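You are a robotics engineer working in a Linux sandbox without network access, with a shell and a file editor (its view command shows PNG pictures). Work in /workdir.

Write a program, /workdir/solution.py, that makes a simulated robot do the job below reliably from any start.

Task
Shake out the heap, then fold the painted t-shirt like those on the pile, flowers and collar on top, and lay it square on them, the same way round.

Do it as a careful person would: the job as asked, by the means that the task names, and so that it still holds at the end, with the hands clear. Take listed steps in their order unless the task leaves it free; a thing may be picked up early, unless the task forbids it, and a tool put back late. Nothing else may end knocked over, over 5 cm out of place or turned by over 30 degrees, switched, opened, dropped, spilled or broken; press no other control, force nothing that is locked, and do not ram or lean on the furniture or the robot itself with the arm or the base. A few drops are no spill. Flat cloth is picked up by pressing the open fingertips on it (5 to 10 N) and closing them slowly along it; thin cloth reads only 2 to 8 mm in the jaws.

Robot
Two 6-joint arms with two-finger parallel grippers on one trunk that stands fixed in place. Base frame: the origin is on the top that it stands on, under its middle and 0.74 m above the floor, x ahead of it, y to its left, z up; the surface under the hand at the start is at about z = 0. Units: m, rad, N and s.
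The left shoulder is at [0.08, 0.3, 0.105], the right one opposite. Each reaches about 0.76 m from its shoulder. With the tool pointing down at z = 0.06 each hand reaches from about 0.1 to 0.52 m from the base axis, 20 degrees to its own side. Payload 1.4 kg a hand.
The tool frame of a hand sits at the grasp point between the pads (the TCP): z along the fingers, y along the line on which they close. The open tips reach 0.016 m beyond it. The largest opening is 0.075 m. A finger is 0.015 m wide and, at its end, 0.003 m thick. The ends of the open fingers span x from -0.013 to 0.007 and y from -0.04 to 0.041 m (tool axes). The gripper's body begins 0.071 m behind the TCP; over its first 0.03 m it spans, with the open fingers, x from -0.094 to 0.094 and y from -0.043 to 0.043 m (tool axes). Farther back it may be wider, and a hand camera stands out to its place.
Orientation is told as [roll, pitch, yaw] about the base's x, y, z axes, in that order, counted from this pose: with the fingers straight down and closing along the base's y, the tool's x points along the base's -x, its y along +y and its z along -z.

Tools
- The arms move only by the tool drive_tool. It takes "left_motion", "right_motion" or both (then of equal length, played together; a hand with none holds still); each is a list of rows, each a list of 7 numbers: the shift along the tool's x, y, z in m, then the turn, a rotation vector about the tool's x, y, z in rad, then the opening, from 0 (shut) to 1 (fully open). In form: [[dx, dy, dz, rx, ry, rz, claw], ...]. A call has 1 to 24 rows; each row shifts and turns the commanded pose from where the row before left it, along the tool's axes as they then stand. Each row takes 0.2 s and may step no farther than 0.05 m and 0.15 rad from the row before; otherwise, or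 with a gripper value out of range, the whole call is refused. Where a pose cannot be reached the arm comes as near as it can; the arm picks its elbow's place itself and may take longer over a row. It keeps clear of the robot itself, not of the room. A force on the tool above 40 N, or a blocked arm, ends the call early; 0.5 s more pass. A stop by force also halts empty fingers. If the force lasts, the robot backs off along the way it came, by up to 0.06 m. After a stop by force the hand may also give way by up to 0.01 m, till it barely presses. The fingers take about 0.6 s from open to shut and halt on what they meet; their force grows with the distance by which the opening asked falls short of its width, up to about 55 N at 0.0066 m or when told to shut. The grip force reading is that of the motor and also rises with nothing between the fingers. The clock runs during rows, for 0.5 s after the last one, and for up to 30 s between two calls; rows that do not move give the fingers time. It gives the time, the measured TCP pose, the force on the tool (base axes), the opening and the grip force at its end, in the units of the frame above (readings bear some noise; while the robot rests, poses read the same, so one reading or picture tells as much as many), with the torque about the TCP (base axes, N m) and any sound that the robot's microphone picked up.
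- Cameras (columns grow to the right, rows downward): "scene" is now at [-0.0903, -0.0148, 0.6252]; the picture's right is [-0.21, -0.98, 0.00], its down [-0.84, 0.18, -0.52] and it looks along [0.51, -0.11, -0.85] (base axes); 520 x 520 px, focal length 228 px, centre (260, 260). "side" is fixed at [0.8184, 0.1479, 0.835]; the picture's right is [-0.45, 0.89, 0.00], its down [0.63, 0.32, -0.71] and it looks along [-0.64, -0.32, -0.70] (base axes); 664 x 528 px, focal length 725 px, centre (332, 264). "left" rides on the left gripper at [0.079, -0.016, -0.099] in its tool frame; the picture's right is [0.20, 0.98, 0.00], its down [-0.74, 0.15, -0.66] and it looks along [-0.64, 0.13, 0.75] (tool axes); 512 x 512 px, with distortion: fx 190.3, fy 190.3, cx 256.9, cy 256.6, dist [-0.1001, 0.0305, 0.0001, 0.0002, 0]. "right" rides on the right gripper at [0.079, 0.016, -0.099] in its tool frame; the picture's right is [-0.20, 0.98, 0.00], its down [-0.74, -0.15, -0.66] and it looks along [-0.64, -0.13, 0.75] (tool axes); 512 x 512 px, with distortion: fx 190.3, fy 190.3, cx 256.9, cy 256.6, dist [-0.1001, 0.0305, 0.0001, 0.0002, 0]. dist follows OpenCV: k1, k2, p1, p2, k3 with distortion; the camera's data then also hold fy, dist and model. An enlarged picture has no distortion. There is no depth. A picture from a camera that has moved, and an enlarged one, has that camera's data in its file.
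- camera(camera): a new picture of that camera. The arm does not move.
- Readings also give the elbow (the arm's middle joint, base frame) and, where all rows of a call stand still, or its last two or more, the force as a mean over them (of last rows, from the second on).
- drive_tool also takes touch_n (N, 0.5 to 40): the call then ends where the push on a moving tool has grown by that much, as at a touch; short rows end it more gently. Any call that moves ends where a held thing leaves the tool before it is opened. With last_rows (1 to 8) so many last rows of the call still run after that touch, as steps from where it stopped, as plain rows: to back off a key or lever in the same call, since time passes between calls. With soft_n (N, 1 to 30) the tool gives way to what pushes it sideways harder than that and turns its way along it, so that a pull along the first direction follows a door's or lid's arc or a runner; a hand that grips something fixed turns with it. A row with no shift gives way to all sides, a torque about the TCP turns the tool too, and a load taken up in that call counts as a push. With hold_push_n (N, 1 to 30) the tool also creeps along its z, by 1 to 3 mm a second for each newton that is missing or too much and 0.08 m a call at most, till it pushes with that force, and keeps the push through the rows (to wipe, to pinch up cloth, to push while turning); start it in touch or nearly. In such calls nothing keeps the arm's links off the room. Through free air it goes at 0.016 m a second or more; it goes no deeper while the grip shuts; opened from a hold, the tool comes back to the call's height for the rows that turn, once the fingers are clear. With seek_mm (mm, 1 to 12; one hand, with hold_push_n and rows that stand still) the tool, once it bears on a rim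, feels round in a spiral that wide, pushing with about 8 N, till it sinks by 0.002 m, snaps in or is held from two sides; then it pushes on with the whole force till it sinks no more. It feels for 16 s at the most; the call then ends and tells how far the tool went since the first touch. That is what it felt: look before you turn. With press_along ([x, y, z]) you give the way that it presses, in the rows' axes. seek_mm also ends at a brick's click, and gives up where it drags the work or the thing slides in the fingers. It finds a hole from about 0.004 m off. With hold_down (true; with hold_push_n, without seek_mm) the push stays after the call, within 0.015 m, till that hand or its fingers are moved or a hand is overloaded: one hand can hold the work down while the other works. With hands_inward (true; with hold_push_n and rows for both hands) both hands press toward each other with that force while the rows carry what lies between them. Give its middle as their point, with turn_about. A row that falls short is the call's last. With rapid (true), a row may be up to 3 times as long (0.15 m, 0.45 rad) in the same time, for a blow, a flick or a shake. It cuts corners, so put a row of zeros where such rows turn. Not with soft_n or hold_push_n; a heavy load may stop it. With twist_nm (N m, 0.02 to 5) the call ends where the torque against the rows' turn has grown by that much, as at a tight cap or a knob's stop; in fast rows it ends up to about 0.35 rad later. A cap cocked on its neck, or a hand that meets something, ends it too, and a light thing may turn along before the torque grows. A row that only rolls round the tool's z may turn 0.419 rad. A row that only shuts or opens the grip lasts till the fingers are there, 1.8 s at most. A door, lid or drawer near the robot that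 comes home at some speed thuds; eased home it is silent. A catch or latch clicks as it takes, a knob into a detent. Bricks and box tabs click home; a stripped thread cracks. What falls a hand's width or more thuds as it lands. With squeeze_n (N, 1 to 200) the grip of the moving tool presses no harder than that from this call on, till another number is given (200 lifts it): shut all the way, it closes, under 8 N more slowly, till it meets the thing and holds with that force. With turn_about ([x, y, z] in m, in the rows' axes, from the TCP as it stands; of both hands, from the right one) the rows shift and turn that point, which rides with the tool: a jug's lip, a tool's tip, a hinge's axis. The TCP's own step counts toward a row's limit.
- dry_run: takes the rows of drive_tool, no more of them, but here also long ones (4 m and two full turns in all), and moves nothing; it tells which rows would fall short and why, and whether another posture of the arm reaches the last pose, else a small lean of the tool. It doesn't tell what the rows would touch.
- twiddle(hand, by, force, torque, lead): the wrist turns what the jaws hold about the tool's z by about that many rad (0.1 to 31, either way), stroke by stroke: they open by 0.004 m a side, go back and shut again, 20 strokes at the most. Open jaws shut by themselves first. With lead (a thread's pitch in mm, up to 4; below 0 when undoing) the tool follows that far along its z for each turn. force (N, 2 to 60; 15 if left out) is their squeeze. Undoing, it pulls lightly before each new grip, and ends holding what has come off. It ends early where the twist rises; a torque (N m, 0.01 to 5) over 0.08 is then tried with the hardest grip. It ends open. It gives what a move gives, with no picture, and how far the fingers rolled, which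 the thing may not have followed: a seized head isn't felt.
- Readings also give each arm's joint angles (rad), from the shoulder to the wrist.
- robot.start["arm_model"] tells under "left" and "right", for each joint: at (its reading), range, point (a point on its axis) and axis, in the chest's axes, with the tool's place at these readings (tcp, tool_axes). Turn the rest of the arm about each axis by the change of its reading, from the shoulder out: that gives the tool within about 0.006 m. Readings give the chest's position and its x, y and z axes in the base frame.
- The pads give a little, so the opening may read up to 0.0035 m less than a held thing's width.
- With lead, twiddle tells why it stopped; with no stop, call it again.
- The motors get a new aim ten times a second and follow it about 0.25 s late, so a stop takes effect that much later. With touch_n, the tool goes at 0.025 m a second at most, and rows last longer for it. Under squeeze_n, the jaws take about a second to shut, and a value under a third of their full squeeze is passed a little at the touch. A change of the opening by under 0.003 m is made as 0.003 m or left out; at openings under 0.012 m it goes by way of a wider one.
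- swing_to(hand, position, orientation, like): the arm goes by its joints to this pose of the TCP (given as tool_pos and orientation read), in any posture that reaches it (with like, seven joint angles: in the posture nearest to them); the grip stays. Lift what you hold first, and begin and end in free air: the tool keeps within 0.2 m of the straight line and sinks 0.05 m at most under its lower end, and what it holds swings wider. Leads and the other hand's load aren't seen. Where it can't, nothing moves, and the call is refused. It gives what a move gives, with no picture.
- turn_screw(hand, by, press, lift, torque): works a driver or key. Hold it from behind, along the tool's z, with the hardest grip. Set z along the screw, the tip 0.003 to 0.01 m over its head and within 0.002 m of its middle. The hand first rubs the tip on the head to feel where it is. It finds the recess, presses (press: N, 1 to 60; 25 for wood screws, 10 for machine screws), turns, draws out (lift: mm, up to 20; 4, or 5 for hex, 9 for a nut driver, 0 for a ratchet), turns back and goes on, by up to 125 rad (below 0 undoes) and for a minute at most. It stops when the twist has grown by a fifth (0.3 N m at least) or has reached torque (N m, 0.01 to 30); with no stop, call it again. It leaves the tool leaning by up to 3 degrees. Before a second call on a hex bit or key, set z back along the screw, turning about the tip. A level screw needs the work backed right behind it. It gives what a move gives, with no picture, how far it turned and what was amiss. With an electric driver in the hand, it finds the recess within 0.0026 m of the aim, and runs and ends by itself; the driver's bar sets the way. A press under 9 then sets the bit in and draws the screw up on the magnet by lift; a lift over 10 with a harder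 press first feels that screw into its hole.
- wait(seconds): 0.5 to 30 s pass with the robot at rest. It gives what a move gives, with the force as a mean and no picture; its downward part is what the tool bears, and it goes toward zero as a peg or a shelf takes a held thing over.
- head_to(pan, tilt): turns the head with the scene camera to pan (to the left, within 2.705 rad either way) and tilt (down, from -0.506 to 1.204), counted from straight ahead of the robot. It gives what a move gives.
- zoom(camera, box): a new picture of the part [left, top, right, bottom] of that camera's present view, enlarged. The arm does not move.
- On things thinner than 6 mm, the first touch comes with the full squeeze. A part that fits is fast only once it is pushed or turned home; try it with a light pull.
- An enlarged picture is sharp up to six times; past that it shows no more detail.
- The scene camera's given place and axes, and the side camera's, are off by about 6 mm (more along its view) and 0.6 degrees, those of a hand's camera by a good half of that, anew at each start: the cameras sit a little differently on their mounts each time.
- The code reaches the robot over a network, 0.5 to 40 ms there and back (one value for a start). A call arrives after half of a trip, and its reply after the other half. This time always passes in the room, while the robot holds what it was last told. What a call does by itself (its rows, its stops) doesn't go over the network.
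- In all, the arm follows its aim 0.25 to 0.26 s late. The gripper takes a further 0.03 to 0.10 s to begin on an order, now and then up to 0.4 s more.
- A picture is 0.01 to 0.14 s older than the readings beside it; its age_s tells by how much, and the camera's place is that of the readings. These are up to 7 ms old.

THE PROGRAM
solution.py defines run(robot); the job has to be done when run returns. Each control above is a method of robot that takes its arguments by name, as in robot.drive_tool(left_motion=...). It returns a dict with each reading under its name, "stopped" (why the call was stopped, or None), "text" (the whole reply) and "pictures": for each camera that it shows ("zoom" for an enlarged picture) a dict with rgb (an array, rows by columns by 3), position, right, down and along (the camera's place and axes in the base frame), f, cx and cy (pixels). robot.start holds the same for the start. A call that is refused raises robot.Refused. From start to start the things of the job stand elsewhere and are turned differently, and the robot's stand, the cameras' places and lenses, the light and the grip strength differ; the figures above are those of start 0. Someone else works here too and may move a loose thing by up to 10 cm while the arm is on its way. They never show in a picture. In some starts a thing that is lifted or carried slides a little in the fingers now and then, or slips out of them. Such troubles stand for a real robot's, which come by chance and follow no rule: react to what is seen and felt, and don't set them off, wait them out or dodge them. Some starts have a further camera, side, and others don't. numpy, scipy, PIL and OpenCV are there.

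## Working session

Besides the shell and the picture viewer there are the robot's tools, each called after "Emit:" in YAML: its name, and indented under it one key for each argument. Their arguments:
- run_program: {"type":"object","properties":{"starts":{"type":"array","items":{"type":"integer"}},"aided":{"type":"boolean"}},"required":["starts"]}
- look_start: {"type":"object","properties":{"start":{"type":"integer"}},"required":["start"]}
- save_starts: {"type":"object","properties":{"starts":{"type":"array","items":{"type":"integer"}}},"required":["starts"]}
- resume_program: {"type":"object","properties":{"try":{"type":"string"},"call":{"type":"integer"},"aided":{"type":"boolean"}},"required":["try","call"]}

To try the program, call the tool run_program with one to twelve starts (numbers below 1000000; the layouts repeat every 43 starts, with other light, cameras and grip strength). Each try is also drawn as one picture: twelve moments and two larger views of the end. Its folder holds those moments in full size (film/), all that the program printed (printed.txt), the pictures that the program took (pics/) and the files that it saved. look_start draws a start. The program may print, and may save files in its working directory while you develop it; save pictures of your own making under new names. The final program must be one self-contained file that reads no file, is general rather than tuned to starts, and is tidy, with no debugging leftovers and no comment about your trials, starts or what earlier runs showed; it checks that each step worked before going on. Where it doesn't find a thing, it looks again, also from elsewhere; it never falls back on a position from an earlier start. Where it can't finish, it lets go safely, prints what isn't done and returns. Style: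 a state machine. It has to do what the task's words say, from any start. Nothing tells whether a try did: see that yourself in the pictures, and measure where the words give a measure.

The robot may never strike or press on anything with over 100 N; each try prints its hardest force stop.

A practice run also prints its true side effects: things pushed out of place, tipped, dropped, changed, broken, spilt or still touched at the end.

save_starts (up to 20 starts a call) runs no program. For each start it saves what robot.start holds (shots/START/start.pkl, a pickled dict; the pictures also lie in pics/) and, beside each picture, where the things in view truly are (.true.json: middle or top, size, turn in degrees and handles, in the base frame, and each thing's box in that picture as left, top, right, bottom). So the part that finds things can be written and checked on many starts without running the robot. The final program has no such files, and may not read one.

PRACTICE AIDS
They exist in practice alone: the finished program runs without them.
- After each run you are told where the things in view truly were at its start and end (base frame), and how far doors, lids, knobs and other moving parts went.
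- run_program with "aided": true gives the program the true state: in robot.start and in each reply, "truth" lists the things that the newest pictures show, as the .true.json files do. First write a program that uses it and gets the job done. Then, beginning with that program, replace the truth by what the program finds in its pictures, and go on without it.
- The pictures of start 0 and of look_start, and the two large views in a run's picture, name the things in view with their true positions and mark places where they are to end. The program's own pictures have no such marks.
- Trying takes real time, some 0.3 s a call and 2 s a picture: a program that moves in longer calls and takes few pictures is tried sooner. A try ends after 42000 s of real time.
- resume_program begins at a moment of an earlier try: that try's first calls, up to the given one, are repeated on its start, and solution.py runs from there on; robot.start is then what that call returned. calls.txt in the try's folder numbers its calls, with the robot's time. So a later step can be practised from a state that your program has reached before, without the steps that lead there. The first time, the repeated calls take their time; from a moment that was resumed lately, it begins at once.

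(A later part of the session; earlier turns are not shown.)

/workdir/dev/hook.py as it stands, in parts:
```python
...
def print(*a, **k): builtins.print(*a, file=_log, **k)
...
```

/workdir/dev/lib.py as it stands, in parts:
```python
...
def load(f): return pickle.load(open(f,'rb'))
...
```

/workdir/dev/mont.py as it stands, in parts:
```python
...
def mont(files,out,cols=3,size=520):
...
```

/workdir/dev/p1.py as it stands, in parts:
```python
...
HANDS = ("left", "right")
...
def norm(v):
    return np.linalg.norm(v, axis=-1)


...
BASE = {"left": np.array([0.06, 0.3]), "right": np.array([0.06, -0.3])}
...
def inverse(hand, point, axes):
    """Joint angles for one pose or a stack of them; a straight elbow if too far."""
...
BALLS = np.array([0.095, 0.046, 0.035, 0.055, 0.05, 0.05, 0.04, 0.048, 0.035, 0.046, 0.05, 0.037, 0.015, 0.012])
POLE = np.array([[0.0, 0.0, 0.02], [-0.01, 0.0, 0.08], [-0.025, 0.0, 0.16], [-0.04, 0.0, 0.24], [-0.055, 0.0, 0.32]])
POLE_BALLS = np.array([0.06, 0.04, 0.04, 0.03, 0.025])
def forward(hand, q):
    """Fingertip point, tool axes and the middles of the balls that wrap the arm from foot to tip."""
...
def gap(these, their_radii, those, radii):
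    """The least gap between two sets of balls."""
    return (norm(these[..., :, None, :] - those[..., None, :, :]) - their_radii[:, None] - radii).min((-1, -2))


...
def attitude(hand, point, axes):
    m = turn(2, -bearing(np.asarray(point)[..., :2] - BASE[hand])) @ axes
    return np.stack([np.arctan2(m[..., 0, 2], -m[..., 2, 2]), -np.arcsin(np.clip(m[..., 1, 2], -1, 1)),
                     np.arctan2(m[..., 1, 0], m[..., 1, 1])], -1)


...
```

```bash
cd /workdir && cat dev/p4.py dev/hook.py dev/e3.py dev/e5.py
```

```text
# ---------------------------------------------------------- handling cloth

class Bench:
    """The robot at its table: what it sees, and the moves that it makes with cloth."""

    def __init__(self, robot):
        self.eye = Eye(robot)
        self.room, self.grid = self.eye.room, self.eye.GRID
        self.arms = Arms(robot, self.room)
        self.reach = Reach(self.room)
        self.pile = None

    def look(self):
        """A new view, and the shirt's outline in it."""
        view = self.eye.view()
        table = self.room.inside(self.grid.xy) > -0.15
        parts = blobs(morph(view.cloth & table & ~self.pile.mask(self.grid), cv2.MORPH_OPEN, 2), 1500)
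        if not parts:
            raise Setback("the shirt is not to be seen")
        return view, parts[0]

    def corners(self, mask, radius=0.04):
        """Tips of the outline, the sharpest first: where each is, the way into the cloth, and its share of a disc."""
        grid = self.grid
        rim = grid.outline(mask)
        disc = np.mgrid[-1:1.01:0.2, -1:1.01:0.2].reshape(2, -1).T
        disc = disc[norm(disc) < 1.01] * radius
        covered = grid.sample(mask, rim[:, None] + disc)
        share = ndimage.uniform_filter1d(covered.mean(1), 5, mode="wrap")
        peaks = np.flatnonzero((share == ndimage.minimum_filter1d(share, 25, mode="wrap")) & (share < 0.43))
        return [(rim[i], unit(covered[i] @ disc), share[i]) for i in peaks[np.argsort(share[peaks])]]

    def grips(self, spots, slack=0.6):
        """For each hand's (point, way of closing) the axes to pinch with, and what they cost together."""
        options = {}
        for hand, (point, closing) in spots.items():
            axes, costs = self.arms.pinch_options(hand, point, closing, slack)
            options[hand] = point, axes[:60], costs[:60]
        poses = {hand: options.get(hand, (self.arms.aim(hand)[0], self.arms.aim(hand)[1][None], np.zeros(1))) for hand in HANDS}
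        left, right = poses["left"], poses["right"]
        costs = left[2][:, None] + right[2] + 300 * crowding((left[0], left[1][:, None]), (right[0], right[1][None]))
        best = dict(zip(HANDS, np.unravel_index(costs.argmin(), costs.shape)))
        return {hand: (poses[hand][0], poses[hand][1][best[hand]]) for hand in spots}, costs.min()

    def pinch(self, grips, opening=0.04, force=7.0):
        """Press the open fingertips on the cloth, close them slowly along it and lift a little."""
        arms = self.arms

        def each(height, jaw=None):
            return {hand: (point + lag[hand] + height * UP, None, jaw) for hand, (point, _) in grips.items()}

        def pressed(share, jaw=None):
            return {hand: (point + lag[hand] - share * (0.004 + force * arms.give(hand, (point, axes))) * UP, None, jaw)
                    for hand, (point, axes) in grips.items()}

        lag = dict.fromkeys(grips, 0)
        arms.travel(leg(0.03, **each(0.05)), **{hand: (point + 0.1 * UP, axes, opening) for hand, (point, axes) in grips.items()})
        lag = {hand: at(point - arms.pose(hand)[0], 0) for hand, (point, _) in grips.items()}
        arms.move(leg(0.02, **each(0.006)), leg(rows=3, **pressed(0.9)))
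        try:
            arms.move(leg(rows=7, **pressed(1.15, 0.0)), leg(rows=2, **pressed(1.0)))
        except Setback:
            arms.move(leg(rows=3, **pressed(1.0, 0.0)))
        print('pinched', {h: ((arms.pose(h)[0] - grips[h][0]) * 1000).round() for h in grips}, [arms.width(h) for h in grips])
        arms.move(leg(0.03, **each(0.05)))
        if min(map(arms.width, grips)) < 0.001:
            raise Setback("the pinch caught no cloth")

    def release(self, *hands):
        arms = self.arms
        arms.move(leg(rows=3, **{hand: (arms.aim(hand)[0] + 0.003 * UP, None, 0.04) for hand in hands}),
                  leg(0.03, **{hand: (arms.aim(hand)[0] + 0.07 * UP, None, None) for hand in hands}))

    def unfit(self, xy):
        """How bad a place on the table is for cloth to lie."""
        feet = np.minimum(np.minimum(norm(xy - BASE["left"]), norm(xy - BASE["right"])) - 0.07, norm(xy) - 0.07)
        walls = (self.room.offsets - xy @ self.room.normals.T)[..., self.room.walled].min(-1, initial=1.0)
        return (2 * (0.015 - self.pile.distance(xy)).clip(0) + (0.01 - self.room.inside(xy)).clip(0)
                + 2 * (-feet).clip(0) + (0.05 - walls).clip(0) + (0.06 - xy[..., 0]).clip(0))

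    def plan_lay(self, hands, span, length, width, low=0.03):
        """Where to let hanging cloth touch down and where to draw it to: each hand's high and low point."""
        x, y, angle, slope = (a.ravel() for a in np.meshgrid(
            np.arange(0.1, 0.56, 0.03), np.arange(-0.33, 0.37, 0.03), np.radians(np.arange(-180, 180, 12)), [0.75, 0.95, 1.15]))
        middle, way = np.c_[x, y], heading(angle)
        beside = across(way) * np.where(way[:, :1] < 0, -1, 1)
        high = length + 0.02
        ends = {hand: middle + beside * SIDE[hand] * span / 2 for hand in hands}
        throw = way * (slope * (high - low))[:, None]
        shares = np.linspace(0, 1, 6)[:, None]
        costs = 2.0 * (1.15 - slope) + (len(hands) - 1) * 6 * (0.75 - beside[:, 1]).clip(0)
        for hand in hands:
            costs += self.reach.cost(hand, at(ends[hand] + shares[..., None] * throw, low + shares * (high - low))).max(0)
            costs += 5 * (0.1 - SIDE[hand] * ends[hand][:, 1]).clip(0) + 2 * (0.22 - norm(ends[hand] - BASE[hand])).clip(0)
        near = np.argsort(costs)[:4000]
        for ahead in np.linspace(0, 1, 5):
            breadth = max(span, 0.05) + ahead * (width - max(span, 0.05))
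            for aside in (-0.5, 0, 0.5):
                spot = middle[near] + way[near] * ahead * (length - low) + beside[near] * aside * breadth
                costs[near] += 6 * self.unfit(spot)
                if ahead >= 0.75:
                    free = HANDS if len(hands) == 2 else [OTHER[hands[0]]]
                    costs[near] += 0.15 * np.min([self.reach.cost(hand, at(spot, 0)) for hand in free], 0)
        plans = []
        while len(plans) < 6 and not (plans and plans[-1][0] < 0.002):
            best = near[costs[near].argmin()]
            plan = {hand: (at(ends[hand][best] + throw[best], high), at(ends[hand][best], low)) for hand in hands}
            legs = [leg(0.1, **self.hold({hand: plan[hand][0] for hand in hands})), *self.drawing(plan)]
            plans.append((self.arms.plan(legs, 1)[2], plan))
            print('lay', middle[best], np.degrees(angle[best]).round(), slope[best], costs[best].round(2), round(plans[-1][0], 3))
            costs += 0.5 * (norm(middle - middle[best]) + 0.2 * norm(way - way[best]) < 0.07)
        return min(plans, key=lambda each: each[0])[1]

    def hold(self, points, tilt=None):
        """Goals that bring hanging cloth to points, the fingers pointing away from the arm's foot."""
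        return {hand: (point, tool_axes(hand, point, [min(2.6 * point[2], 1.3) if tilt is None else tilt, 0, 0]), None)
                for hand, point in points.items()}

    def carry(self, points):
        """Bring held cloth to points in the air, rising early and by a way that the arms can take."""
        arms = self.arms
        heres = {hand: arms.aim(hand)[0] for hand in points}
        bends = np.mgrid[-0.15:0.16:0.05, -0.15:0.16:0.05, -0.08:0.13:0.04].reshape(3, -1).T
        bends = np.vstack([np.zeros(3), bends])
        costs = 0.5 * norm(bends - 0.06 * UP)
        shares = np.linspace(0.2, 1, 5)[:, None, None]
        for hand, point in points.items():
            middles = (heres[hand] + point) / 2 + bends
            costs += 10 * (min(heres[hand][2], point[2]) - middles[:, 2]).clip(0)
            for end in (heres[hand], point):
                costs += self.reach.cost(hand, end + shares * (middles - end)).max(0)
        arms.move_best([[leg(0.07, **self.hold({hand: (heres[hand] + point) / 2 + bend for hand, point in points.items()})),
                         leg(0.07, **self.hold(points))] for bend in bends[np.argsort(costs)[[0, 2, 5, 10, 20]]]])

    def shake(self, points, times=2):
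        """Jerk the hanging cloth up and down."""
        middle = np.mean(list(points.values()), 0)
        dips = {hand: (point + 0.1 * (middle - point) - 0.13 * UP, None, None) for hand, point in points.items()}
        tops = {hand: (point, None, None) for hand, point in points.items()}
        rest = {hand: (None, None, None) for hand in points}
        self.arms.move(*[leg(0.145, **dips), leg(0.145, **tops), leg(**rest)] * times)

    def drawing(self, plan):
        """The legs that lay hanging cloth down by drawing it along the table."""
        return [leg(0.06, **self.hold({hand: high + share * (low - high) for hand, (high, low) in plan.items()}))
                for share in (0.35, 0.7, 1.0)]

    def stretch(self):
        """Part the hands till the cloth between them is taut; gives that span."""
        arms = self.arms
        for _ in range(9):
            left, right = (arms.aim(hand)[0] for hand in HANDS)
            span = norm(arms.pose("left")[0] - arms.pose("right")[0])
            print('span', round(norm(left - right), 3), round(span, 3))
            if norm(left - right) - span > 0.02 or span > 0.6:
                return span
            way = unit(left - right)
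            share = 0.5 if self.reach.cost("right", right - 0.06 * way) < 0.1 else 0.0
            arms.move(leg(left=(left + 0.04 * (1 - share) * way, None, None), right=(right - 0.04 * share * way, None, None)))
        return span


# ================================================================ development hooks
import builtins, os, re, time, pickle
np.set_printoptions(precision=3, suppress=True, linewidth=220)
_log = open('log.txt', 'w', buffering=1)
def print(*a, **k): builtins.print(*a, file=_log, **k)
START = int(re.findall(r'start(\d+)', os.getcwd())[-1])
class Spy:
    def __init__(s, robot):
        s._r = robot; s.start = robot.start; s.Refused = robot.Refused; s.n = 0; s.clock = 0; s.truth = robot.start.get('truth'); s.t0 = time.time()
    def __getattr__(s, name):
        def call(**k):
            t = time.time(); out = getattr(s._r, name)(**k); s.n += 1
            if out.get('truth'): s.truth = out['truth']
            if 'clock' in out:
                extra = [l for l in out['text'].split('\n') if not l.startswith(('left_', 'right_', 'chest', 'clock', 'head', 'stops so')) and 'joints allow' not in l]
                hs = [h for h in HANDS if h + '_motion' in k]
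                print(f'  [{s.n} {name} wall {time.time()-t:.0f} dt {out["clock"]-s.clock:.1f} t {out["clock"]}]', *[f'{h[0].upper()} {out[h+"_tool_pos"]} F{out[h+"_wrist_force"]} w {out[h+"_grip_width"]}' for h in hs], *(['!!', extra] if extra else []))
                s.clock = out['clock']
            return out
        return call
    def shirt(s):
        return next((t for t in s.truth or [] if t['name'].startswith('painted t')), None)
_count = [0]
def keep(name, obj):
    _count[0] += 1
    f = f'k{_count[0]:03d}_{name}'
    print('KEEP', f)
    if isinstance(obj, np.ndarray): cv2.imwrite(f + '.jpg', obj[..., ::-1], [cv2.IMWRITE_JPEG_QUALITY, 92])
    else: pickle.dump(obj, open(f + '.pkl', 'wb'))
def setup(robot):
    b=Bench(robot);eye,arms=b.eye,b.arms
    arms.park()
    s,t=calibrate(arms,eye)
    r=fit_errors(arms,eye,s,t)
    print('CAL',len(s),len(t),np.sort(np.abs(r))[-4:].round(1))
    pickle.dump(dict(err=eye.error,aerr=arms.error,tb=eye.table_blue,room=vars(eye.room),whole=eye.whole),open('cal.pkl','wb'))
    b.pile=Pile(eye,eye.view())
    return b
def look(robot,b,name):
    v,m=b.look();t=robot.shirt()
    im=v.rgb.copy();P=lambda c:tuple(b.grid.cell(c)[::-1].astype(int).tolist())
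    for c,d,s in b.corners(m): cv2.circle(im,P(c),7,(255,0,255),1)
    if t:
        for i,c in enumerate(t['own_corners']+[t['neck']]): cv2.circle(im,P(c),3,[(255,0,0),(255,0,0),(0,255,0),(0,255,0),(255,255,255)][i],-1)
        print('TRUTH',name,t['own_corners'],t['neck'],t['lies_open'],t['top_z'],'area',round(b.grid.area(m),3))
    keep(name,im[80:450,100:520]);keep(name,dict(pic=v.picture,truth=robot.truth))
    return v,m
def spot(c,inset=0.02): return at(c[0]+inset*c[1],0),across(c[1])
def one(b,cs,score,hands=HANDS):
    opts=sorted([(score(c)+0.05*b.reach.cost(h,spot(c)[0])+0.01*(h=='right'),i,h) for i,c in enumerate(cs) for h in hands])
    for s,i,h in opts:
        g,cost=b.grips({h:spot(cs[i])})
        if cost<4: return g
    raise Setback('nothing to pinch')
def two(b,pairs):
    for a,c in pairs:
        g,cost=min((b.grips(dict(zip(HANDS,map(spot,o)))) for o in((a,c),(c,a))),key=lambda t:t[1])
        if cost<8: return g
    raise Setback('no pair')
def trail(b,hand,low):
    plan=b.plan_lay([hand],0,0.54,0.14,low);tops={hand:plan[hand][0]}
    b.carry(tops);b.shake(tops);b.arms.move(*b.drawing(plan))
    return plan[hand]
def spread(robot,b,length,width,name):
    arms=b.arms
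    span=norm(arms.pose('left')[0]-arms.pose('right')[0])
    c=np.array([0.33,max(0.0,span/2-0.15),0.16])
    b.carry({h:c+[0,SIDE[h]*span/2,0] for h in HANDS})
    span=b.stretch()
    plan=b.plan_lay(HANDS,span,length,width);tops={h:plan[h][0] for h in HANDS}
    b.carry(tops);b.shake(tops)
    keep(name,robot.camera(camera='scene')['pictures']['scene']['rgb'])
    b.arms.move(*b.drawing(plan));b.release(*HANDS);arms.park()
    return [plan[h][1][:2] for h in HANDS]
def run(robot):
    robot=Spy(robot);b=setup(robot);arms=b.arms;state='heap';data=None
    for step in range(6):
      try:
        v,m=look(robot,b,state);cs=b.corners(m);mid=b.grid.xy[m].mean(0)
        if state=='heap':
            g=one(b,cs,lambda c:c[2]-norm(c[0]-mid));h=next(iter(g));b.pinch(g)
            data=trail(b,h,0.03);b.release(h);arms.park();state='rope'
        elif state=='rope':
            u=unit((data[0]-data[1])[:2])
            g=one(b,cs,lambda c:0.1*c[2]-c[0]@u,['left']);b.pinch(g)
            data=trail(b,'left',0.1);state='held'
        elif state=='held':
            u=unit((data[0]-data[1])[:2])
            b.pinch(one(b,cs,lambda c:0.1*c[2]-c[0]@u,['right']))
            data=spread(robot,b,0.36,0.3,'hangdiag');state='diag'
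        else:
            n=across(unit(data[0]-data[1]));n=n*np.sign((mid-data[0])@n)
            A,B=[min(cs,key=lambda c:norm(c[0]-d)) for d in data]
            far=sorted(cs,key=lambda c:0.2*c[2]-c[0]@n)
            pairs=[(C,E) for C in far[:2] for E in sorted((A,B),key=lambda E:norm(E[0]-C[0])*(1 if START%2 else -1))]
            b.pinch(two(b,pairs))
            data=spread(robot,b,0.45,0.42,'hangpair')
            if state=='pair': break
            state='pair'
      except Setback as e:
        print('SETBACK',e)
        try:
            low={h:(at(arms.aim(h)[0],0.06),None,None) for h in HANDS if arms.jaw[h]<0.01}
            if low: arms.move(leg(0.06,**low))
        except Setback as e: print('SETBACK2',e)
        b.release(*HANDS);arms.park()
        if state=='held': state='rope'
    look(robot,b,'end')
```

```bash
cd /workdir && cat dev/e2.py dev/lib.py dev/fake.py dev/fk.sh dev/mk.sh dev/t8.py dev/mont.py; ls runs/014_start0; python3 -c "
import pickle
d=pickle.load(open('runs/014_start0/k001_dry.pkl','rb'))
for g,t,k in d[:6]: print(k,{h:v[0].round(3) for h,v in g.items()},t[:400])
"
```

```text
def run(robot):
    raw=robot;robot=Spy(robot)
    eye=Eye(robot);arms=Arms(robot,eye.room)
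    arms.park()
    rng=np.random.default_rng(START);out=[]
    def ok(h,p,R):
        q=inverse(h,p,R);return (np.maximum(JOINT_LOW+0.05-q,q-JOINT_HIGH+0.05).max()<0) and norm(forward(h,q)[0]-p)<1e-4
    while len(out)<900:
        kind=len(out)%4;z=rng.choice([0.0,0.0,0.04,0.12])
        if kind==0: pts={'left':at(BASE['left']+rng.uniform(0.09,0.21)*heading(rng.uniform(-1.7,0.3)),z)}
        elif kind==1: pts={'left':np.array([rng.uniform(0.05,0.2),rng.uniform(-0.22,0.16),z])}
        else:
            c=np.array([rng.uniform(0.15,0.5),rng.uniform(-0.2,0.2),rng.choice([0,0,0.05,0.15,0.35])]);d=rng.uniform(0.05,0.2)*at(heading(rng.uniform(0,np.pi)),0)
            pts={'left':c+d,'right':c-d}
        goal={}
        for h,p in pts.items():
            r=norm(p[:2]-BASE[h])
            if kind>1 and (r<0.22 or p[0]<0.14): break
            a=[rng.uniform(-0.6,0.35) if kind==0 else max(0,(r-0.45)*3.8)+2.6*p[2]+rng.uniform(-0.2,0.4),rng.choice([0,rng.uniform(-0.4,0.4)]),rng.uniform(-1.8,1.8)*rng.choice([1,1,0.2])]
            R=tool_axes(h,p,a)
            if ok(h,p,R): goal[h]=(p,R,float(rng.choice([0,0.04])))
        if len(goal)<len(pts): continue
        rows={}
        for h,(p,R,j) in goal.items():
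            a=attitude(h,p,R);r=norm(p[:2]-BASE[h]);sw=bearing(p[:2]-BASE[h])
            mid=at(BASE[h]+max(r,0.27)*heading(sw+(0.55*SIDE[h] if kind else 0)),p[2]+0.02)
            p0,R0=arms.sent[h];rr=[]
            for p1,R1 in((mid,tool_axes(h,mid,a)),(p,R)):
                rr.append([*map(float,R0.T@(p1-R1@TIP-p0+R0@TIP)),*map(float,rotvec(R0,R1)),j/0.075]);p0,R0=p1,R1
            rows[h+'_motion']=rr
        try: o=raw.dry_run(**rows)
        except raw.Refused as e: o={'text':'REFUSED '+str(e)}
        out.append(({**{h:(*arms.sent[h],0.075) for h in HANDS},**goal},o['text'],kind))
    keep('dry',out)
import pickle,sys,glob,json,os
for f in sorted(glob.glob('/workdir/dev/p[0-9].py')): exec(open(f).read())
from mont import mont
np.set_printoptions(precision=3,suppress=True,linewidth=200)
def mkeye(run):
    d=pickle.load(open(run+'/cal.pkl','rb'));e=Eye.__new__(Eye)
    e.error,e.table_blue,e.whole=d['err'],d['tb'],d['whole'];r=d['room'];e.room=Room(r['normals'],r['offsets'],r['walled'])
    return e
def load(f): return pickle.load(open(f,'rb'))
def start_of(r): return int(r.rstrip('/').split('start')[-1])
def true_pile(s): return max([t for t in json.load(open(f'/workdir/shots/{s}/pics/000_scene.true.json'))['things'] if t['name'].startswith('folded')],key=lambda t:t['centre'][2])
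"""A kinematic stand-in robot for catching plain programming errors before a real try."""
import pickle,sys,os,numpy as np,cv2
from scipy.spatial.transform import Rotation as Rot
class Fake:
    class Refused(Exception): pass
    def __init__(s,start,pic=None):
        s.start=pickle.load(open(f'/workdir/shots/{start}/start.pkl','rb'));s.start['truth']=__import__('json').load(open(f'/workdir/shots/{start}/pics/000_scene.true.json'))['things'];s.o=dict(s.start);s.pic=pic or s.start['pictures']['scene'];s.t=0;g=sorted(__import__('glob').glob(f'/workdir/runs/*_start{start}/k002_heap.pkl'));s.pic=pickle.load(open(g[0],'rb'))['pic'] if g else s.pic;s.cmd={}
    def head_to(s,**k): return dict(s.o)
    def wait(s,**k): return dict(s.o)
    def camera(s,**k): return dict(pictures={'scene':s.pic},text='')
    def zoom(s,camera,box):
        k=520/(box[2]-box[0]);p=dict(s.pic)
        p['rgb']=cv2.warpAffine(p['rgb'],np.array([[k,0,-box[0]*k],[0,k,-box[1]*k]]),(520,520));p['f']*=k;p['cx']=(p['cx']-box[0])*k;p['cy']=(p['cy']-box[1])*k
        return dict(pictures={'zoom':p},text='')
    def drive_tool(s,**k):
        D=np.diag([-1.,1,-1]);m=3 if k.get('rapid') else 1
        for h in('left','right'):
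            if h+'_motion' not in k: continue
            p=np.array(s.cmd.get(h,s.o[h+'_tool_pos']));R=Rot.from_euler('xyz',s.o[h+'_orientation']).as_matrix()@D
            assert 1<=len(k[h+'_motion'])<=24
            for r in k[h+'_motion']:
                assert np.linalg.norm(r[:3])<=0.05*m and np.linalg.norm(r[3:6])<=0.15*m,r
                p=p+R@r[:3];R=R@Rot.from_rotvec(r[3:6]).as_matrix()
            
            s.cmd[h]=p.copy();p[2]=max(p[2],0.016);s.o[h+'_tool_pos']=p.round(4).tolist();s.o[h+'_orientation']=Rot.from_matrix(R@D).as_euler('xyz').tolist();s.o[h+'_grip_width']=round(max(0.003,r[6]*0.075),4)
            n=len(k[h+'_motion'])
        s.t+=0.5+0.2*n;s.o['clock']=round(s.t,1)
        return dict(s.o)
if __name__=='__main__':
    st=int(sys.argv[1]);d=f'/tmp/fake_start{st}';os.makedirs(d,exist_ok=True);os.chdir(d)
    for f in os.listdir(d): os.remove(f)
    sys.path.insert(0,'/workdir');import solution
    solution.run(Fake(st))
#!/bin/bash
# usage: fk.sh lines starts...
n=$1; shift
for s in "$@"; do t=$(date +%s); python3 /workdir/dev/fake.py $s 2>&1 | tail -4; echo "== $s $(( $(date +%s)-t ))s"; grep -v '^  \[\|KEEP\|TRUTH\|^span\|^pinched' /tmp/fake_start$s/log.txt | cut -c1-130|tail -$n; done
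#!/bin/bash
cd /workdir/dev; cat p[0-9].py hook.py "$@" > ../solution.py; python3 -m py_compile ../solution.py && echo built
import pickle,re,collections
exec(open('p1.py').read())
from scipy.optimize import minimize
np.set_printoptions(precision=3,suppress=True,linewidth=200)
D=[]
for s in (0,1): D+=[(i%2,g,t) for i,(g,t) in enumerate(pickle.load(open(f'../runs/009_start{s}/k001_dry.pkl','rb')))]
D=[d for d in D if 'at its end' not in d[2] and 'another posture' not in d[2]]
names='base shoulder up1 up2 hump f1 f2 end wrist motor body fing stalk cam tip'.split()
def balls(h,p,R,j):
    q=inverse(h,p,R);tip,ax,b=forward(h,q)
    sh=at(BASE[h]+0.02*heading(q[0]),0.105)
    hump,f1,f2,end,wrist=b[:5]
    el=sh+UPPER_ARM*np.array([np.sin(q[1])*np.cos(q[0]),np.sin(q[1])*np.sin(q[0]),np.cos(q[1])])
    pre=turn(2,q[0])@turn(1,q[1]+q[2]+q[3])@turn(0,q[4])
    T=lambda v: tip+ax@(np.array(v)-TIP)
    return np.array([at(BASE[h],0.02),sh,(2*sh+el)/3,(sh+2*el)/3,hump,f1,f2,end,wrist,wrist+pre@[-0.04,0,0],T([-0.046,0,-0.094]),T([-0.015,0,-0.04]),T([0.03,0,-0.099]),T([0.079,-0.016*SIDE[h],-0.099]),T([0,0,0.01])])
B=np.array([[balls(h,*g[h]) for h in HANDS] for k,g,t in D])
body=np.array(['body' in d[2] for d in D]);other=np.array(['other' in d[2] for d in D]);bad=body|other
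dx=norm(B[:,0,:,None]-B[:,1,None,:])
ds=norm(B[:,0,7:,None]-B[:,0,None,:4])
pole=np.array([[0,0,0.02],[-0.01,0,0.08],[-0.025,0,0.16],[-0.04,0,0.24],[-0.055,0,0.32]])
dp=norm(B[:,0,4:,None]-pole)
r0=np.array([.055,.05,.04,.04,.05,.04,.04,.045,.045,.04,.06,.03,.015,.02,.015, .05,.03,.03,.03,.03, 0.01,0.01,0.01])
def gap(r):
    a=r[:15];p=r[15:20]
    return np.c_[(dx-a[:,None]-a).min((1,2))-r[20],(ds-a[7:,None]-a[:4]).min((1,2))-r[21],(dp-a[4:,None]-p).min((1,2))-r[22]]
def loss(r):
    g=gap(r).min(1)/0.006
    return np.logaddexp(0,np.where(bad,g,-g)).sum()+(((r-r0)/0.012)**2).sum()/2
r=minimize(loss,r0,method='Powell').x
print(dict(zip(names,r.round(3).tolist())),r[15:]);g=gap(r).min(1)
for m in (0,0.005,0.01,0.02,0.03): print(m,'missed',(bad&(g>m)).sum(),'of',bad.sum(),'false',(~bad&(g<m)).sum())
for i in np.flatnonzero(bad&(g>0.01)): print(D[i][0],gap(r)[i],D[i][1]['left'][0],attitude('left',*D[i][1]['left'][:2]),D[i][1]['left'][2],D[i][2][40:130])
import sys,cv2,numpy as np,os
def mont(files,out,cols=3,size=520):
    ims=[]
    for f in files:
        im=cv2.imread(f) if isinstance(f,str) else f
        k=size/max(im.shape[:2]);im=cv2.resize(im,None,fx=k,fy=k,interpolation=cv2.INTER_AREA if k<1 else cv2.INTER_CUBIC)
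        c=np.zeros((size,size,3),'u1');c[:im.shape[0],:im.shape[1]]=im[:size,:size]
        if isinstance(f,str): cv2.putText(c,os.path.basename(f)[:-4],(4,16),0,0.55,(0,0,255),2)
        ims.append(c)
    while len(ims)%cols: ims.append(ims[0]*0)
    cv2.imwrite(out,np.vstack([np.hstack(ims[i:i+cols]) for i in range(0,len(ims),cols)]))
if __name__=='__main__':
    mont(sys.argv[3:],'/workdir/dev/m.png',int(sys.argv[1]),int(sys.argv[2]))
calls.txt
film
film.png
k001_dry.pkl
log.txt
pics
printed.txt
solution.py
0 {'left': array([0.205, 0.198, 0.04 ]), 'right': array([ 0.14, -0.5 ,  0.09])} every row is in reach
1 {'left': array([ 0.159, -0.153,  0.   ]), 'right': array([ 0.14, -0.5 ,  0.09])} every row is in reach
2 {'left': array([0.417, 0.315, 0.   ]), 'right': array([0.581, 0.07 , 0.   ])} every row is in reach
3 {'left': array([0.384, 0.024, 0.15 ]), 'right': array([ 0.316, -0.166,  0.15 ])} every row is in reach
0 {'left': array([0.082, 0.172, 0.   ]), 'right': array([ 0.14, -0.5 ,  0.09])} left hand would fall short: row 1, 2 (row 1: the arm would meet the robot's body; short by 0.305 m and 0.628 rad; no clear posture reaches the last pose from here)
1 {'left': array([ 0.08 , -0.186,  0.   ]), 'right': array([ 0.14, -0.5 ,  0.09])} left hand would fall short: row 2 (row 2: the arm would meet the robot's body; short by 0.065 m and 0.122 rad; no clear posture reaches the last pose from here)
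```

View /workdir/start0/pics/000_scene.png

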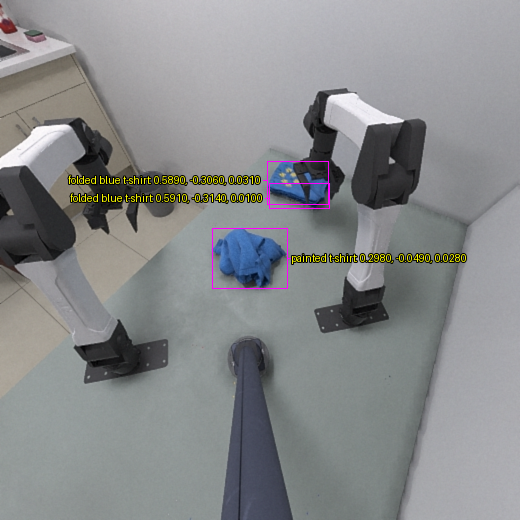

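View /workdir/start0/pics/000_side.png

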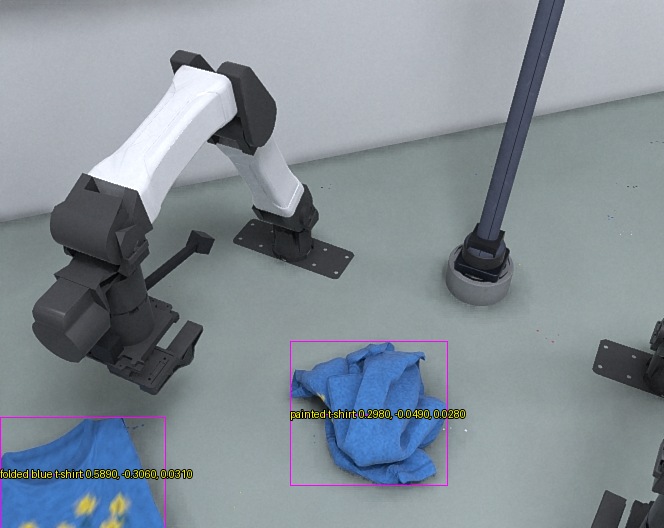

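```bash
cd /workdir/dev && cat > t12.py <<'EOF'
exec(open('lib.py').read())
import re,collections
D=[]
for s in (0,1,7,15): D+=load(f'../runs/014_start{s}/k001_dry.pkl')
c=collections.Counter((k,re.sub(r'[0-9]\.[0-9]+','#',t)[:130]) for g,t,k in D)
for (k,t),n in sorted(c.items()): 
    if n>4: print(k,n,t)
EOF
python3 t12.py
```

```text
0 408 every row is in reach
0 37 left hand would fall short: row 1 (row 1: joint 4 at its end (1 is at the shoulder); short by # m and # rad; another posture of th
0 14 left hand would fall short: row 1, 2 (row 1: joint 4 at its end (1 is at the shoulder); short by # m and # rad; another posture of
0 5 left hand would fall short: row 1, 2 (row 1: joint 6 at its end (1 is at the shoulder); short by # m and # rad; another posture of
0 151 left hand would fall short: row 1, 2 (row 1: the arm would meet the robot's body; short by # m and # rad; another posture of the a
0 172 left hand would fall short: row 1, 2 (row 1: the arm would meet the robot's body; short by # m and # rad; no clear posture reaches
0 103 left hand would fall short: row 2 (row 2: the arm would meet the robot's body; short by # m and # rad; no clear posture reaches th
1 608 every row is in reach
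1 10 left hand would fall short: row 1, 2 (row 1: joint 4 at its end (1 is at the shoulder); short by # m and # rad; another posture of
1 5 left hand would fall short: row 1, 2 (row 1: joint 4, 6 at its end (1 is at the shoulder); short by # m and # rad; another posture
1 24 left hand would fall short: row 1, 2 (row 1: joint 6 at its end (1 is at the shoulder); short by # m and # rad; another posture of
1 7 left hand would fall short: row 1, 2 (row 1: joint 6 at its end (1 is at the shoulder); short by # m and # rad; no clear posture r
1 55 left hand would fall short: row 1, 2 (row 1: the arm would meet the robot's body; short by # m and # rad; another posture of the a
1 93 left hand would fall short: row 1, 2 (row 1: the arm would meet the robot's body; short by # m and # rad; no clear posture reaches
1 91 left hand would fall short: row 2 (row 2: the arm would meet the robot's body; short by # m and # rad; no clear posture reaches th
2 744 every row is in reach
2 9 left hand would fall short: row 1 (row 1: joint 4 at its end (1 is at the shoulder); short by # m and # rad; another posture of th
2 13 left hand would fall short: row 1, 2 (row 1: joint 4 at its end (1 is at the shoulder); short by # m and # rad; another posture of
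2 5 left hand would fall short: row 1, 2 (row 1: joint 6 at its end (1 is at the shoulder); short by # m and # rad; another posture of
2 88 left hand would fall short: row 2 (row 2: the arm would meet the other arm; short by # m and # rad; another posture of the arm rea
2 10 right hand would fall short: row 1, 2 (row 1: joint 4 at its end (1 is at the shoulder); short by # m and # rad; another posture o
2 11 right hand would fall short: row 1, 2 (row 1: joint 6 at its end (1 is at the shoulder); short by # m and # rad; another posture o
3 729 every row is in reach
3 10 left hand would fall short: row 1 (row 1: joint 4 at its end (1 is at the shoulder); short by # m and # rad; another posture of th
3 7 left hand would fall short: row 1, 2 (row 1: joint 4 at its end (1 is at the shoulder); short by # m and # rad; another posture of
3 10 left hand would fall short: row 1, 2 (row 1: joint 6 at its end (1 is at the shoulder); short by # m and # rad; another posture of
3 88 left hand would fall short: row 2 (row 2: the arm would meet the other arm; short by # m and # rad; another posture of the arm rea
3 8 right hand would fall short: row 1 (row 1: joint 4 at its end (1 is at the shoulder); short by # m and # rad; another posture of t
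3 12 right hand would fall short: row 1, 2 (row 1: joint 4 at its end (1 is at the shoulder); short by # m and # rad; another posture o
3 8 right hand would fall short: row 1, 2 (row 1: joint 6 at its end (1 is at the shoulder); short by # m and # rad; another posture o
3 15 right hand would fall short: row 2 (row 2: the arm would meet the other arm; short by # m and # rad; another posture of the arm re
```

```bash
cd /workdir/dev && cat > t12.py <<'EOF'
exec(open('lib.py').read())
from scipy.optimize import minimize
D=[]
for s in (0,1,7,15): D+=load(f'../runs/014_start{s}/k001_dry.pkl')
D=[d for d in D if 'row 1' not in d[1] and 'at its end' not in d[1] and 'REFUSED' not in d[1]]
for s in (0,1): D+=[(g,t,5) for g,t in load(f'../runs/009_start{s}/k001_dry.pkl') if 'at its end' not in t and 'another posture' not in t]
K=np.array([d[2] for d in D])
bad=np.array(['fall short' in d[1] for d in D])
Q={h:np.array([inverse(h,*d[0][h][:2]) for d in D]) for h in HANDS}
F={h:forward(h,Q[h]) for h in HANDS}
b=F['left'][2]
own=gap(b[:,7:],BALLS[7:],b[:,:4],BALLS[:4]);pole=gap(b[:,4:],BALLS[4:],POLE,POLE_BALLS);oth=gap(b,BALLS,F['right'][2],BALLS)
for k,g,n in((0,own,'own'),(1,pole,'pole'),(2,oth,'oth'),(3,oth,'oth')):
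    s=K==k
    print(n,s.sum(),(s&bad).sum())
    for m in(-0.01,0,0.005,0.01,0.015,0.02,0.03,0.04): print('  ',m,'missed',(s&bad&(g>m)).sum(),'false',(s&~bad&(g<m)).sum())
import matplotlib; matplotlib.use('Agg'); import matplotlib.pyplot as P
f,a=P.subplots(2,3,figsize=(16,10))
A=np.array([attitude('left',*d[0]['left'][:2]) for d in D]);T=F['left'][0];r=norm(T[:,:2]-BASE['left'])
for ax,zz in zip(a[0],(0,0.04,0.12)):
    s=(K==0)&(np.abs(T[:,2]-zz)<0.01);ax.scatter(r[s],A[s,0],c=np.where(bad[s],'r','g'),s=8+20*np.abs(A[s,2])**2);ax.set_title(f'own z {zz}')
for ax,zz in zip(a[1],(0,0.04,0.12)):
    s=(K==1)&(np.abs(T[:,2]-zz)<0.01);ax.scatter(-T[s,1],T[s,0],c=np.where(bad[s],'r','g'));ax.set_title(f'pole z {zz}')
P.savefig('m.png',dpi=70)
EOF
python3 t12.py
```

```text
own 511 103
   -0.01 missed 40 false 3
   0 missed 13 false 17
   0.005 missed 6 false 26
   0.01 missed 3 false 49
   0.015 missed 1 false 70
   0.02 missed 0 false 95
   0.03 missed 0 false 147
   0.04 missed 0 false 206
pole 700 92
   -0.01 missed 82 false 0
   0 missed 74 false 6
   0.005 missed 68 false 17
   0.01 missed 60 false 27
   0.015 missed 58 false 46
   0.02 missed 54 false 61
   0.03 missed 45 false 98
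   0.04 missed 37 false 141
oth 835 91
   -0.01 missed 23 false 9
   0 missed 11 false 20
   0.005 missed 6 false 25
   0.01 missed 5 false 38
   0.015 missed 3 false 56
   0.02 missed 1 false 66
   0.03 missed 1 false 85
   0.04 missed 1 false 109
oth 832 103
   -0.01 missed 28 false 11
   0 missed 8 false 27
   0.005 missed 7 false 35
   0.01 missed 4 false 44
   0.015 missed 2 false 58
   0.02 missed 0 false 69
   0.03 missed 0 false 106
   0.04 missed 0 false 136Traceback (most recent call last):
  File "/workdir/dev/t12.py", line 17, in <module>
    import matplotlib; matplotlib.use('Agg'); import matplotlib.pyplot as P
    ^^^^^^^^^^^^^^^^^
ModuleNotFoundError: No module named 'matplotlib'
```

```bash
cd /workdir/dev && sed -i '/^import matplotlib/,$d' t12.py && cat >> t12.py <<'EOF'
A=np.array([attitude('left',*d[0]['left'][:2]) for d in D]);T=F['left'][0];r=norm(T[:,:2]-BASE['left'])
def sc(x,y,c,sz,xr,yr,t):
    im=np.full((420,420,3),255,'u1')
    for v in np.linspace(*xr,7): p=int((v-xr[0])/(xr[1]-xr[0])*400+10);cv2.line(im,(p,0),(p,420),(220,)*3);cv2.putText(im,f'{v:.2f}',(p-12,415),0,0.35,(0,0,0))
    for v in np.linspace(*yr,7): p=int(410-(v-yr[0])/(yr[1]-yr[0])*400);cv2.line(im,(0,p),(420,p),(220,)*3);cv2.putText(im,f'{v:.2f}',(0,p),0,0.35,(0,0,0))
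    for a,b_,k,s in zip(x,y,c,sz): cv2.circle(im,(int((a-xr[0])/(xr[1]-xr[0])*400+10),int(410-(b_-yr[0])/(yr[1]-yr[0])*400)),int(s),(0,0,255) if k else (0,160,0),1 if s>3 else -1)
    cv2.putText(im,t,(150,15),0,0.5,(0,0,0));return im
ims=[]
for zz in (0,0.04,0.12):
    s=(K==0)&(np.abs(T[:,2]-zz)<0.01);ims.append(sc(r[s],A[s,0],bad[s],2+3*np.abs(A[s,2]),(0.09,0.21),(-0.6,0.6),f'own z {zz}'))
for zz in (0,0.04,0.12):
    s=(K==1)&(np.abs(T[:,2]-zz)<0.01);ims.append(sc(-T[s,1],T[s,0],bad[s],2+3*np.abs(A[s,2]),(-0.18,0.24),(0,0.24),f'pole z {zz}'))
mont(ims,'m.png',3,420)
EOF
python3 t12.py >/dev/null
```

```text
(no output)
```

View /workdir/dev/m.png

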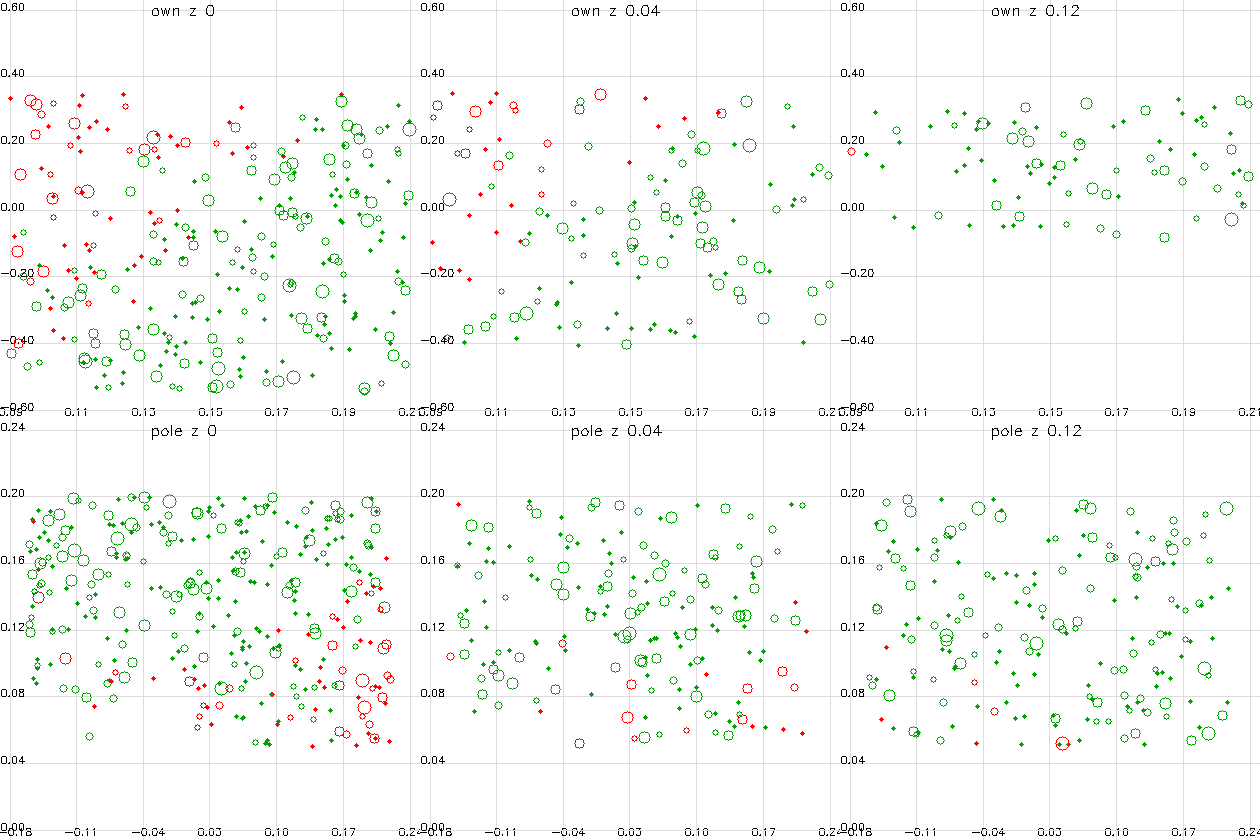

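```bash
cd /workdir/dev && sed -i '/^A=np.array/,$d' t12.py && cp t12.py t13.py && sed -i '/^for k,g,n in/,$d' t13.py && cat >> t13.py <<'EOF'
L,R=F['left'][2],F['right'][2]
ax=F['left'][1]
dx=norm(L[:,:,None]-R[:,None,:]);ds=norm(L[:,7:,None]-L[:,None,:4])
def gaps(x):
    a=x[:14];p=x[14:19];P=POLE.copy();P[:,0]+=x[19]+x[20]*P[:,2]
    dp=norm(L[:,4:,None]-P)
    return np.c_[(dx-a[:,None]-a).min((1,2))-x[21],(ds-a[7:,None]-a[:4]).min((1,2))-x[22],(dp-a[4:,None]-p).min((1,2))-x[23]]
x0=np.r_[BALLS,POLE_BALLS,0,0,0,0,0]
sig=np.r_[[0.008]*14,[0.02]*5,0.02,0.1,0.02,0.02,0.02]
def loss(x):
    g=gaps(x).min(1)/0.005
    return np.logaddexp(0,np.where(bad,g,-g)).clip(0,6).sum()+(((x-x0)/sig)**2).sum()/2
x=minimize(loss,x0,method='Powell',options=dict(maxiter=6)).x
print(x[:14],x[14:19],x[19:]);g=gaps(x).min(1)
for m in (0,0.005,0.01,0.015,0.02,0.03): print(m,'missed',(bad&(g>m)).sum(),'of',bad.sum(),'false',(~bad&(g<m)).sum())
for i in np.flatnonzero(bad&(g>0.012)): print(K[i],gaps(x)[i],D[i][0]['left'][0],attitude('left',*D[i][0]['left'][:2]),D[i][0]['left'][2],D[i][1][40:130])
EOF
python3 t13.py
```

```text
[ 0.106  0.079  0.036  0.048  0.079  0.034  0.032  0.051  0.026  0.042  0.022  0.032 -0.007 -0.001] [0.076 0.056 0.049 0.031 0.032] [-0.    -0.006  0.01  -0.007  0.003]
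0 missed 79 of 557 false 68
0.005 missed 46 of 557 false 116
0.01 missed 25 of 557 false 189
0.015 missed 20 of 557 false 281
0.02 missed 14 of 557 false 379
0.03 missed 7 of 557 false 606
1 [0.027 0.216 0.074] [ 0.085 -0.154  0.04 ] [ 0.155  0.    -1.302] 0.04 : the arm would meet the robot's body; short by 0.006 m and 0.017 rad; no clear posture re
1 [0.289 0.037 0.073] [0.14 0.15 0.  ] [0.191 0.    1.358] 0.04 : the arm would meet the robot's body; short by 0.006 m and 0.017 rad; no clear posture re
1 [0.194 0.115 0.021] [0.112 0.041 0.04 ] [0.102 0.    0.823] 0.0 : the arm would meet the robot's body; short by 0.006 m and 0.017 rad; no clear posture re
2 [0.018 0.237 0.239] [0.535 0.023 0.15 ] [ 0.647 -0.    -0.326] 0.0 : the arm would meet the other arm; short by 0.008 m and 0.017 rad; another posture of the
1 [0.016 0.196 0.044] [ 0.126 -0.164  0.   ] [ 0.429 -0.    -0.076] 0.0 : the arm would meet the robot's body; short by 0.004 m and 0.0 rad; no clear posture reac
1 [0.3   0.026 0.072] [0.103 0.122 0.   ] [ 0.366 -0.122 -1.489] 0.04 : the arm would meet the robot's body; short by 0.026 m and 0.105 rad; no clear posture re
1 [0.035 0.192 0.036] [ 0.067 -0.148  0.04 ] [ 0.362 -0.347 -1.11 ] 0.04 : the arm would meet the robot's body; short by 0.006 m and 0.017 rad; no clear posture re
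1 [0.025 0.183 0.052] [ 0.12  -0.102  0.   ] [-0.041 -0.05  -0.085] 0.04 : the arm would meet the robot's body; short by 0.006 m and 0.017 rad; no clear posture re
3 [0.034 0.235 0.199] [ 0.365 -0.008  0.35 ] [ 0.937 -0.177 -0.36 ] 0.04 : the arm would meet the other arm; short by 0.005 m and 0.017 rad; another posture of the
2 [0.016 0.188 0.21 ] [0.334 0.052 0.   ] [ 0.123  0.114 -0.433] 0.04 : the arm would meet the other arm; short by 0.023 m and 0.07 rad; another posture of the 
3 [0.022 0.206 0.3  ] [0.447 0.169 0.   ] [ 0.087  0.188 -0.776] 0.04 2: the arm would meet the other arm; short by 0.009 m and 0.017 rad; another posture of th
1 [0.294 0.02  0.043] [0.104 0.158 0.04 ] [ 0.164 -0.127  0.973] 0.04 : the arm would meet the robot's body; short by 0.011 m and 0.035 rad; no clear posture re
5 [0.336 0.013 0.119] [0.102 0.178 0.05 ] [ 0.     0.    -1.147] 0.04 : the arm would meet the robot's body; short by 0.004 m and 0.0 rad; no clear posture reac
5 [0.025 0.084 0.122] [0.152 0.147 0.162] [ 0.191 -0.     1.468] 0.04 1: the arm would meet the other arm; short by 0.117 m and 0.646 rad; no clear posture reac
5 [0.093 0.243 0.151] [ 0.405 -0.192  0.068] [ 0.63   0.    -0.152] 0.04 1: the arm would meet the robot's body; short by 0.045 m and 0.122 rad; no clear posture r
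5 [0.379 0.019 0.115] [0.187 0.473 0.005] [0.6   0.    0.754] 0.04 : the arm would meet the robot's body; short by 0.095 m and 0.175 rad; no clear posture re
5 [0.02  0.163 0.293] [0.455 0.213 0.064] [ 0.   -0.   -0.05] 0.04 1: the arm would meet the other arm; short by 0.009 m and 0.0 rad; no clear posture reache
5 [0.147 0.156 0.029] [ 0.126 -0.03   0.05 ] [0.3   0.    1.242] 0.04 : the arm would meet the robot's body; short by 0.005 m and 0.035 rad; no clear posture re
5 [0.051 0.243 0.13 ] [ 0.314 -0.194  0.005] [ 0.253 -0.    -1.327] 0.0 1: the arm would meet the robot's body; short by 0.03 m and 0.035 rad; no clear posture re
5 [0.379 0.034 0.177] [0.067 0.459 0.005] [ 0.     0.    -1.621] 0.04 : the arm would meet the robot's body; short by 0.184 m and 1.309 rad; no clear posture re
5 [0.09  0.243 0.105] [ 0.329 -0.191  0.048] [0.295 0.    1.488] 0.0 1: the arm would meet the robot's body; short by 0.012 m and 0.052 rad; no clear posture r
```

```bash
cd /workdir && ls runs/013_start0 | head -40; cd runs/013_start0; python3 ../../dev/mont.py 3 480 k*.jpg; grep TRUTH log.txt
```

```text
cal.pkl
calls.txt
film
film.png
k001_heap.jpg
k002_heap.pkl
k003_rope.jpg
k004_rope.pkl
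k005_held.jpg
k006_held.pkl
k007_hangdiag.jpg
k008_diag.jpg
k009_diag.pkl
k010_hangpair.jpg
k011_pair.jpg
k012_pair.pkl
k013_hangpair.jpg
k014_end.jpg
k015_end.pkl
log.txt
pics
printed.txt
solution.py
TRUTH heap [[0.298, 0.017, 0.002], [0.222, -0.035, 0.002], [0.205, -0.071, 0.001], [0.365, 0.016, 0.001]] [0.305, -0.15, 0.002] 0.2 0.073 area 0.033
TRUTH rope [[0.31, 0.004, 0.011], [0.27, 0.03, 0.009], [0.205, 0.151, 0.041], [0.35, 0.167, 0.008]] [0.243, 0.335, 0.018] 0.29 0.051 area 0.043
TRUTH held [[0.286, 0.303, 0.112], [0.249, 0.171, 0.002], [0.3, -0.138, 0.022], [0.259, 0.102, 0.001]] [0.184, -0.086, 0.027] 0.36 0.112 area 0.054
TRUTH diag [[0.102, 0.054, 0.026], [0.339, -0.072, 0.012], [0.279, -0.406, 0.016], [0.381, 0.05, 0.009]] [0.42, -0.203, 0.002] 0.61 0.039 area 0.092
TRUTH pair [[0.337, 0.146, 0.002], [0.468, -0.143, 0.01], [0.273, -0.333, 0.018], [0.078, 0.101, 0.011]] [0.247, -0.087, 0.006] 0.64 0.03 area 0.096
TRUTH end [[0.335, -0.107, 0.021], [0.287, -0.386, 0.007], [0.396, -0.138, 0.001], [0.087, 0.077, 0.005]] [0.22, 0.038, 0.002] 0.55 0.032 area 0.081
```

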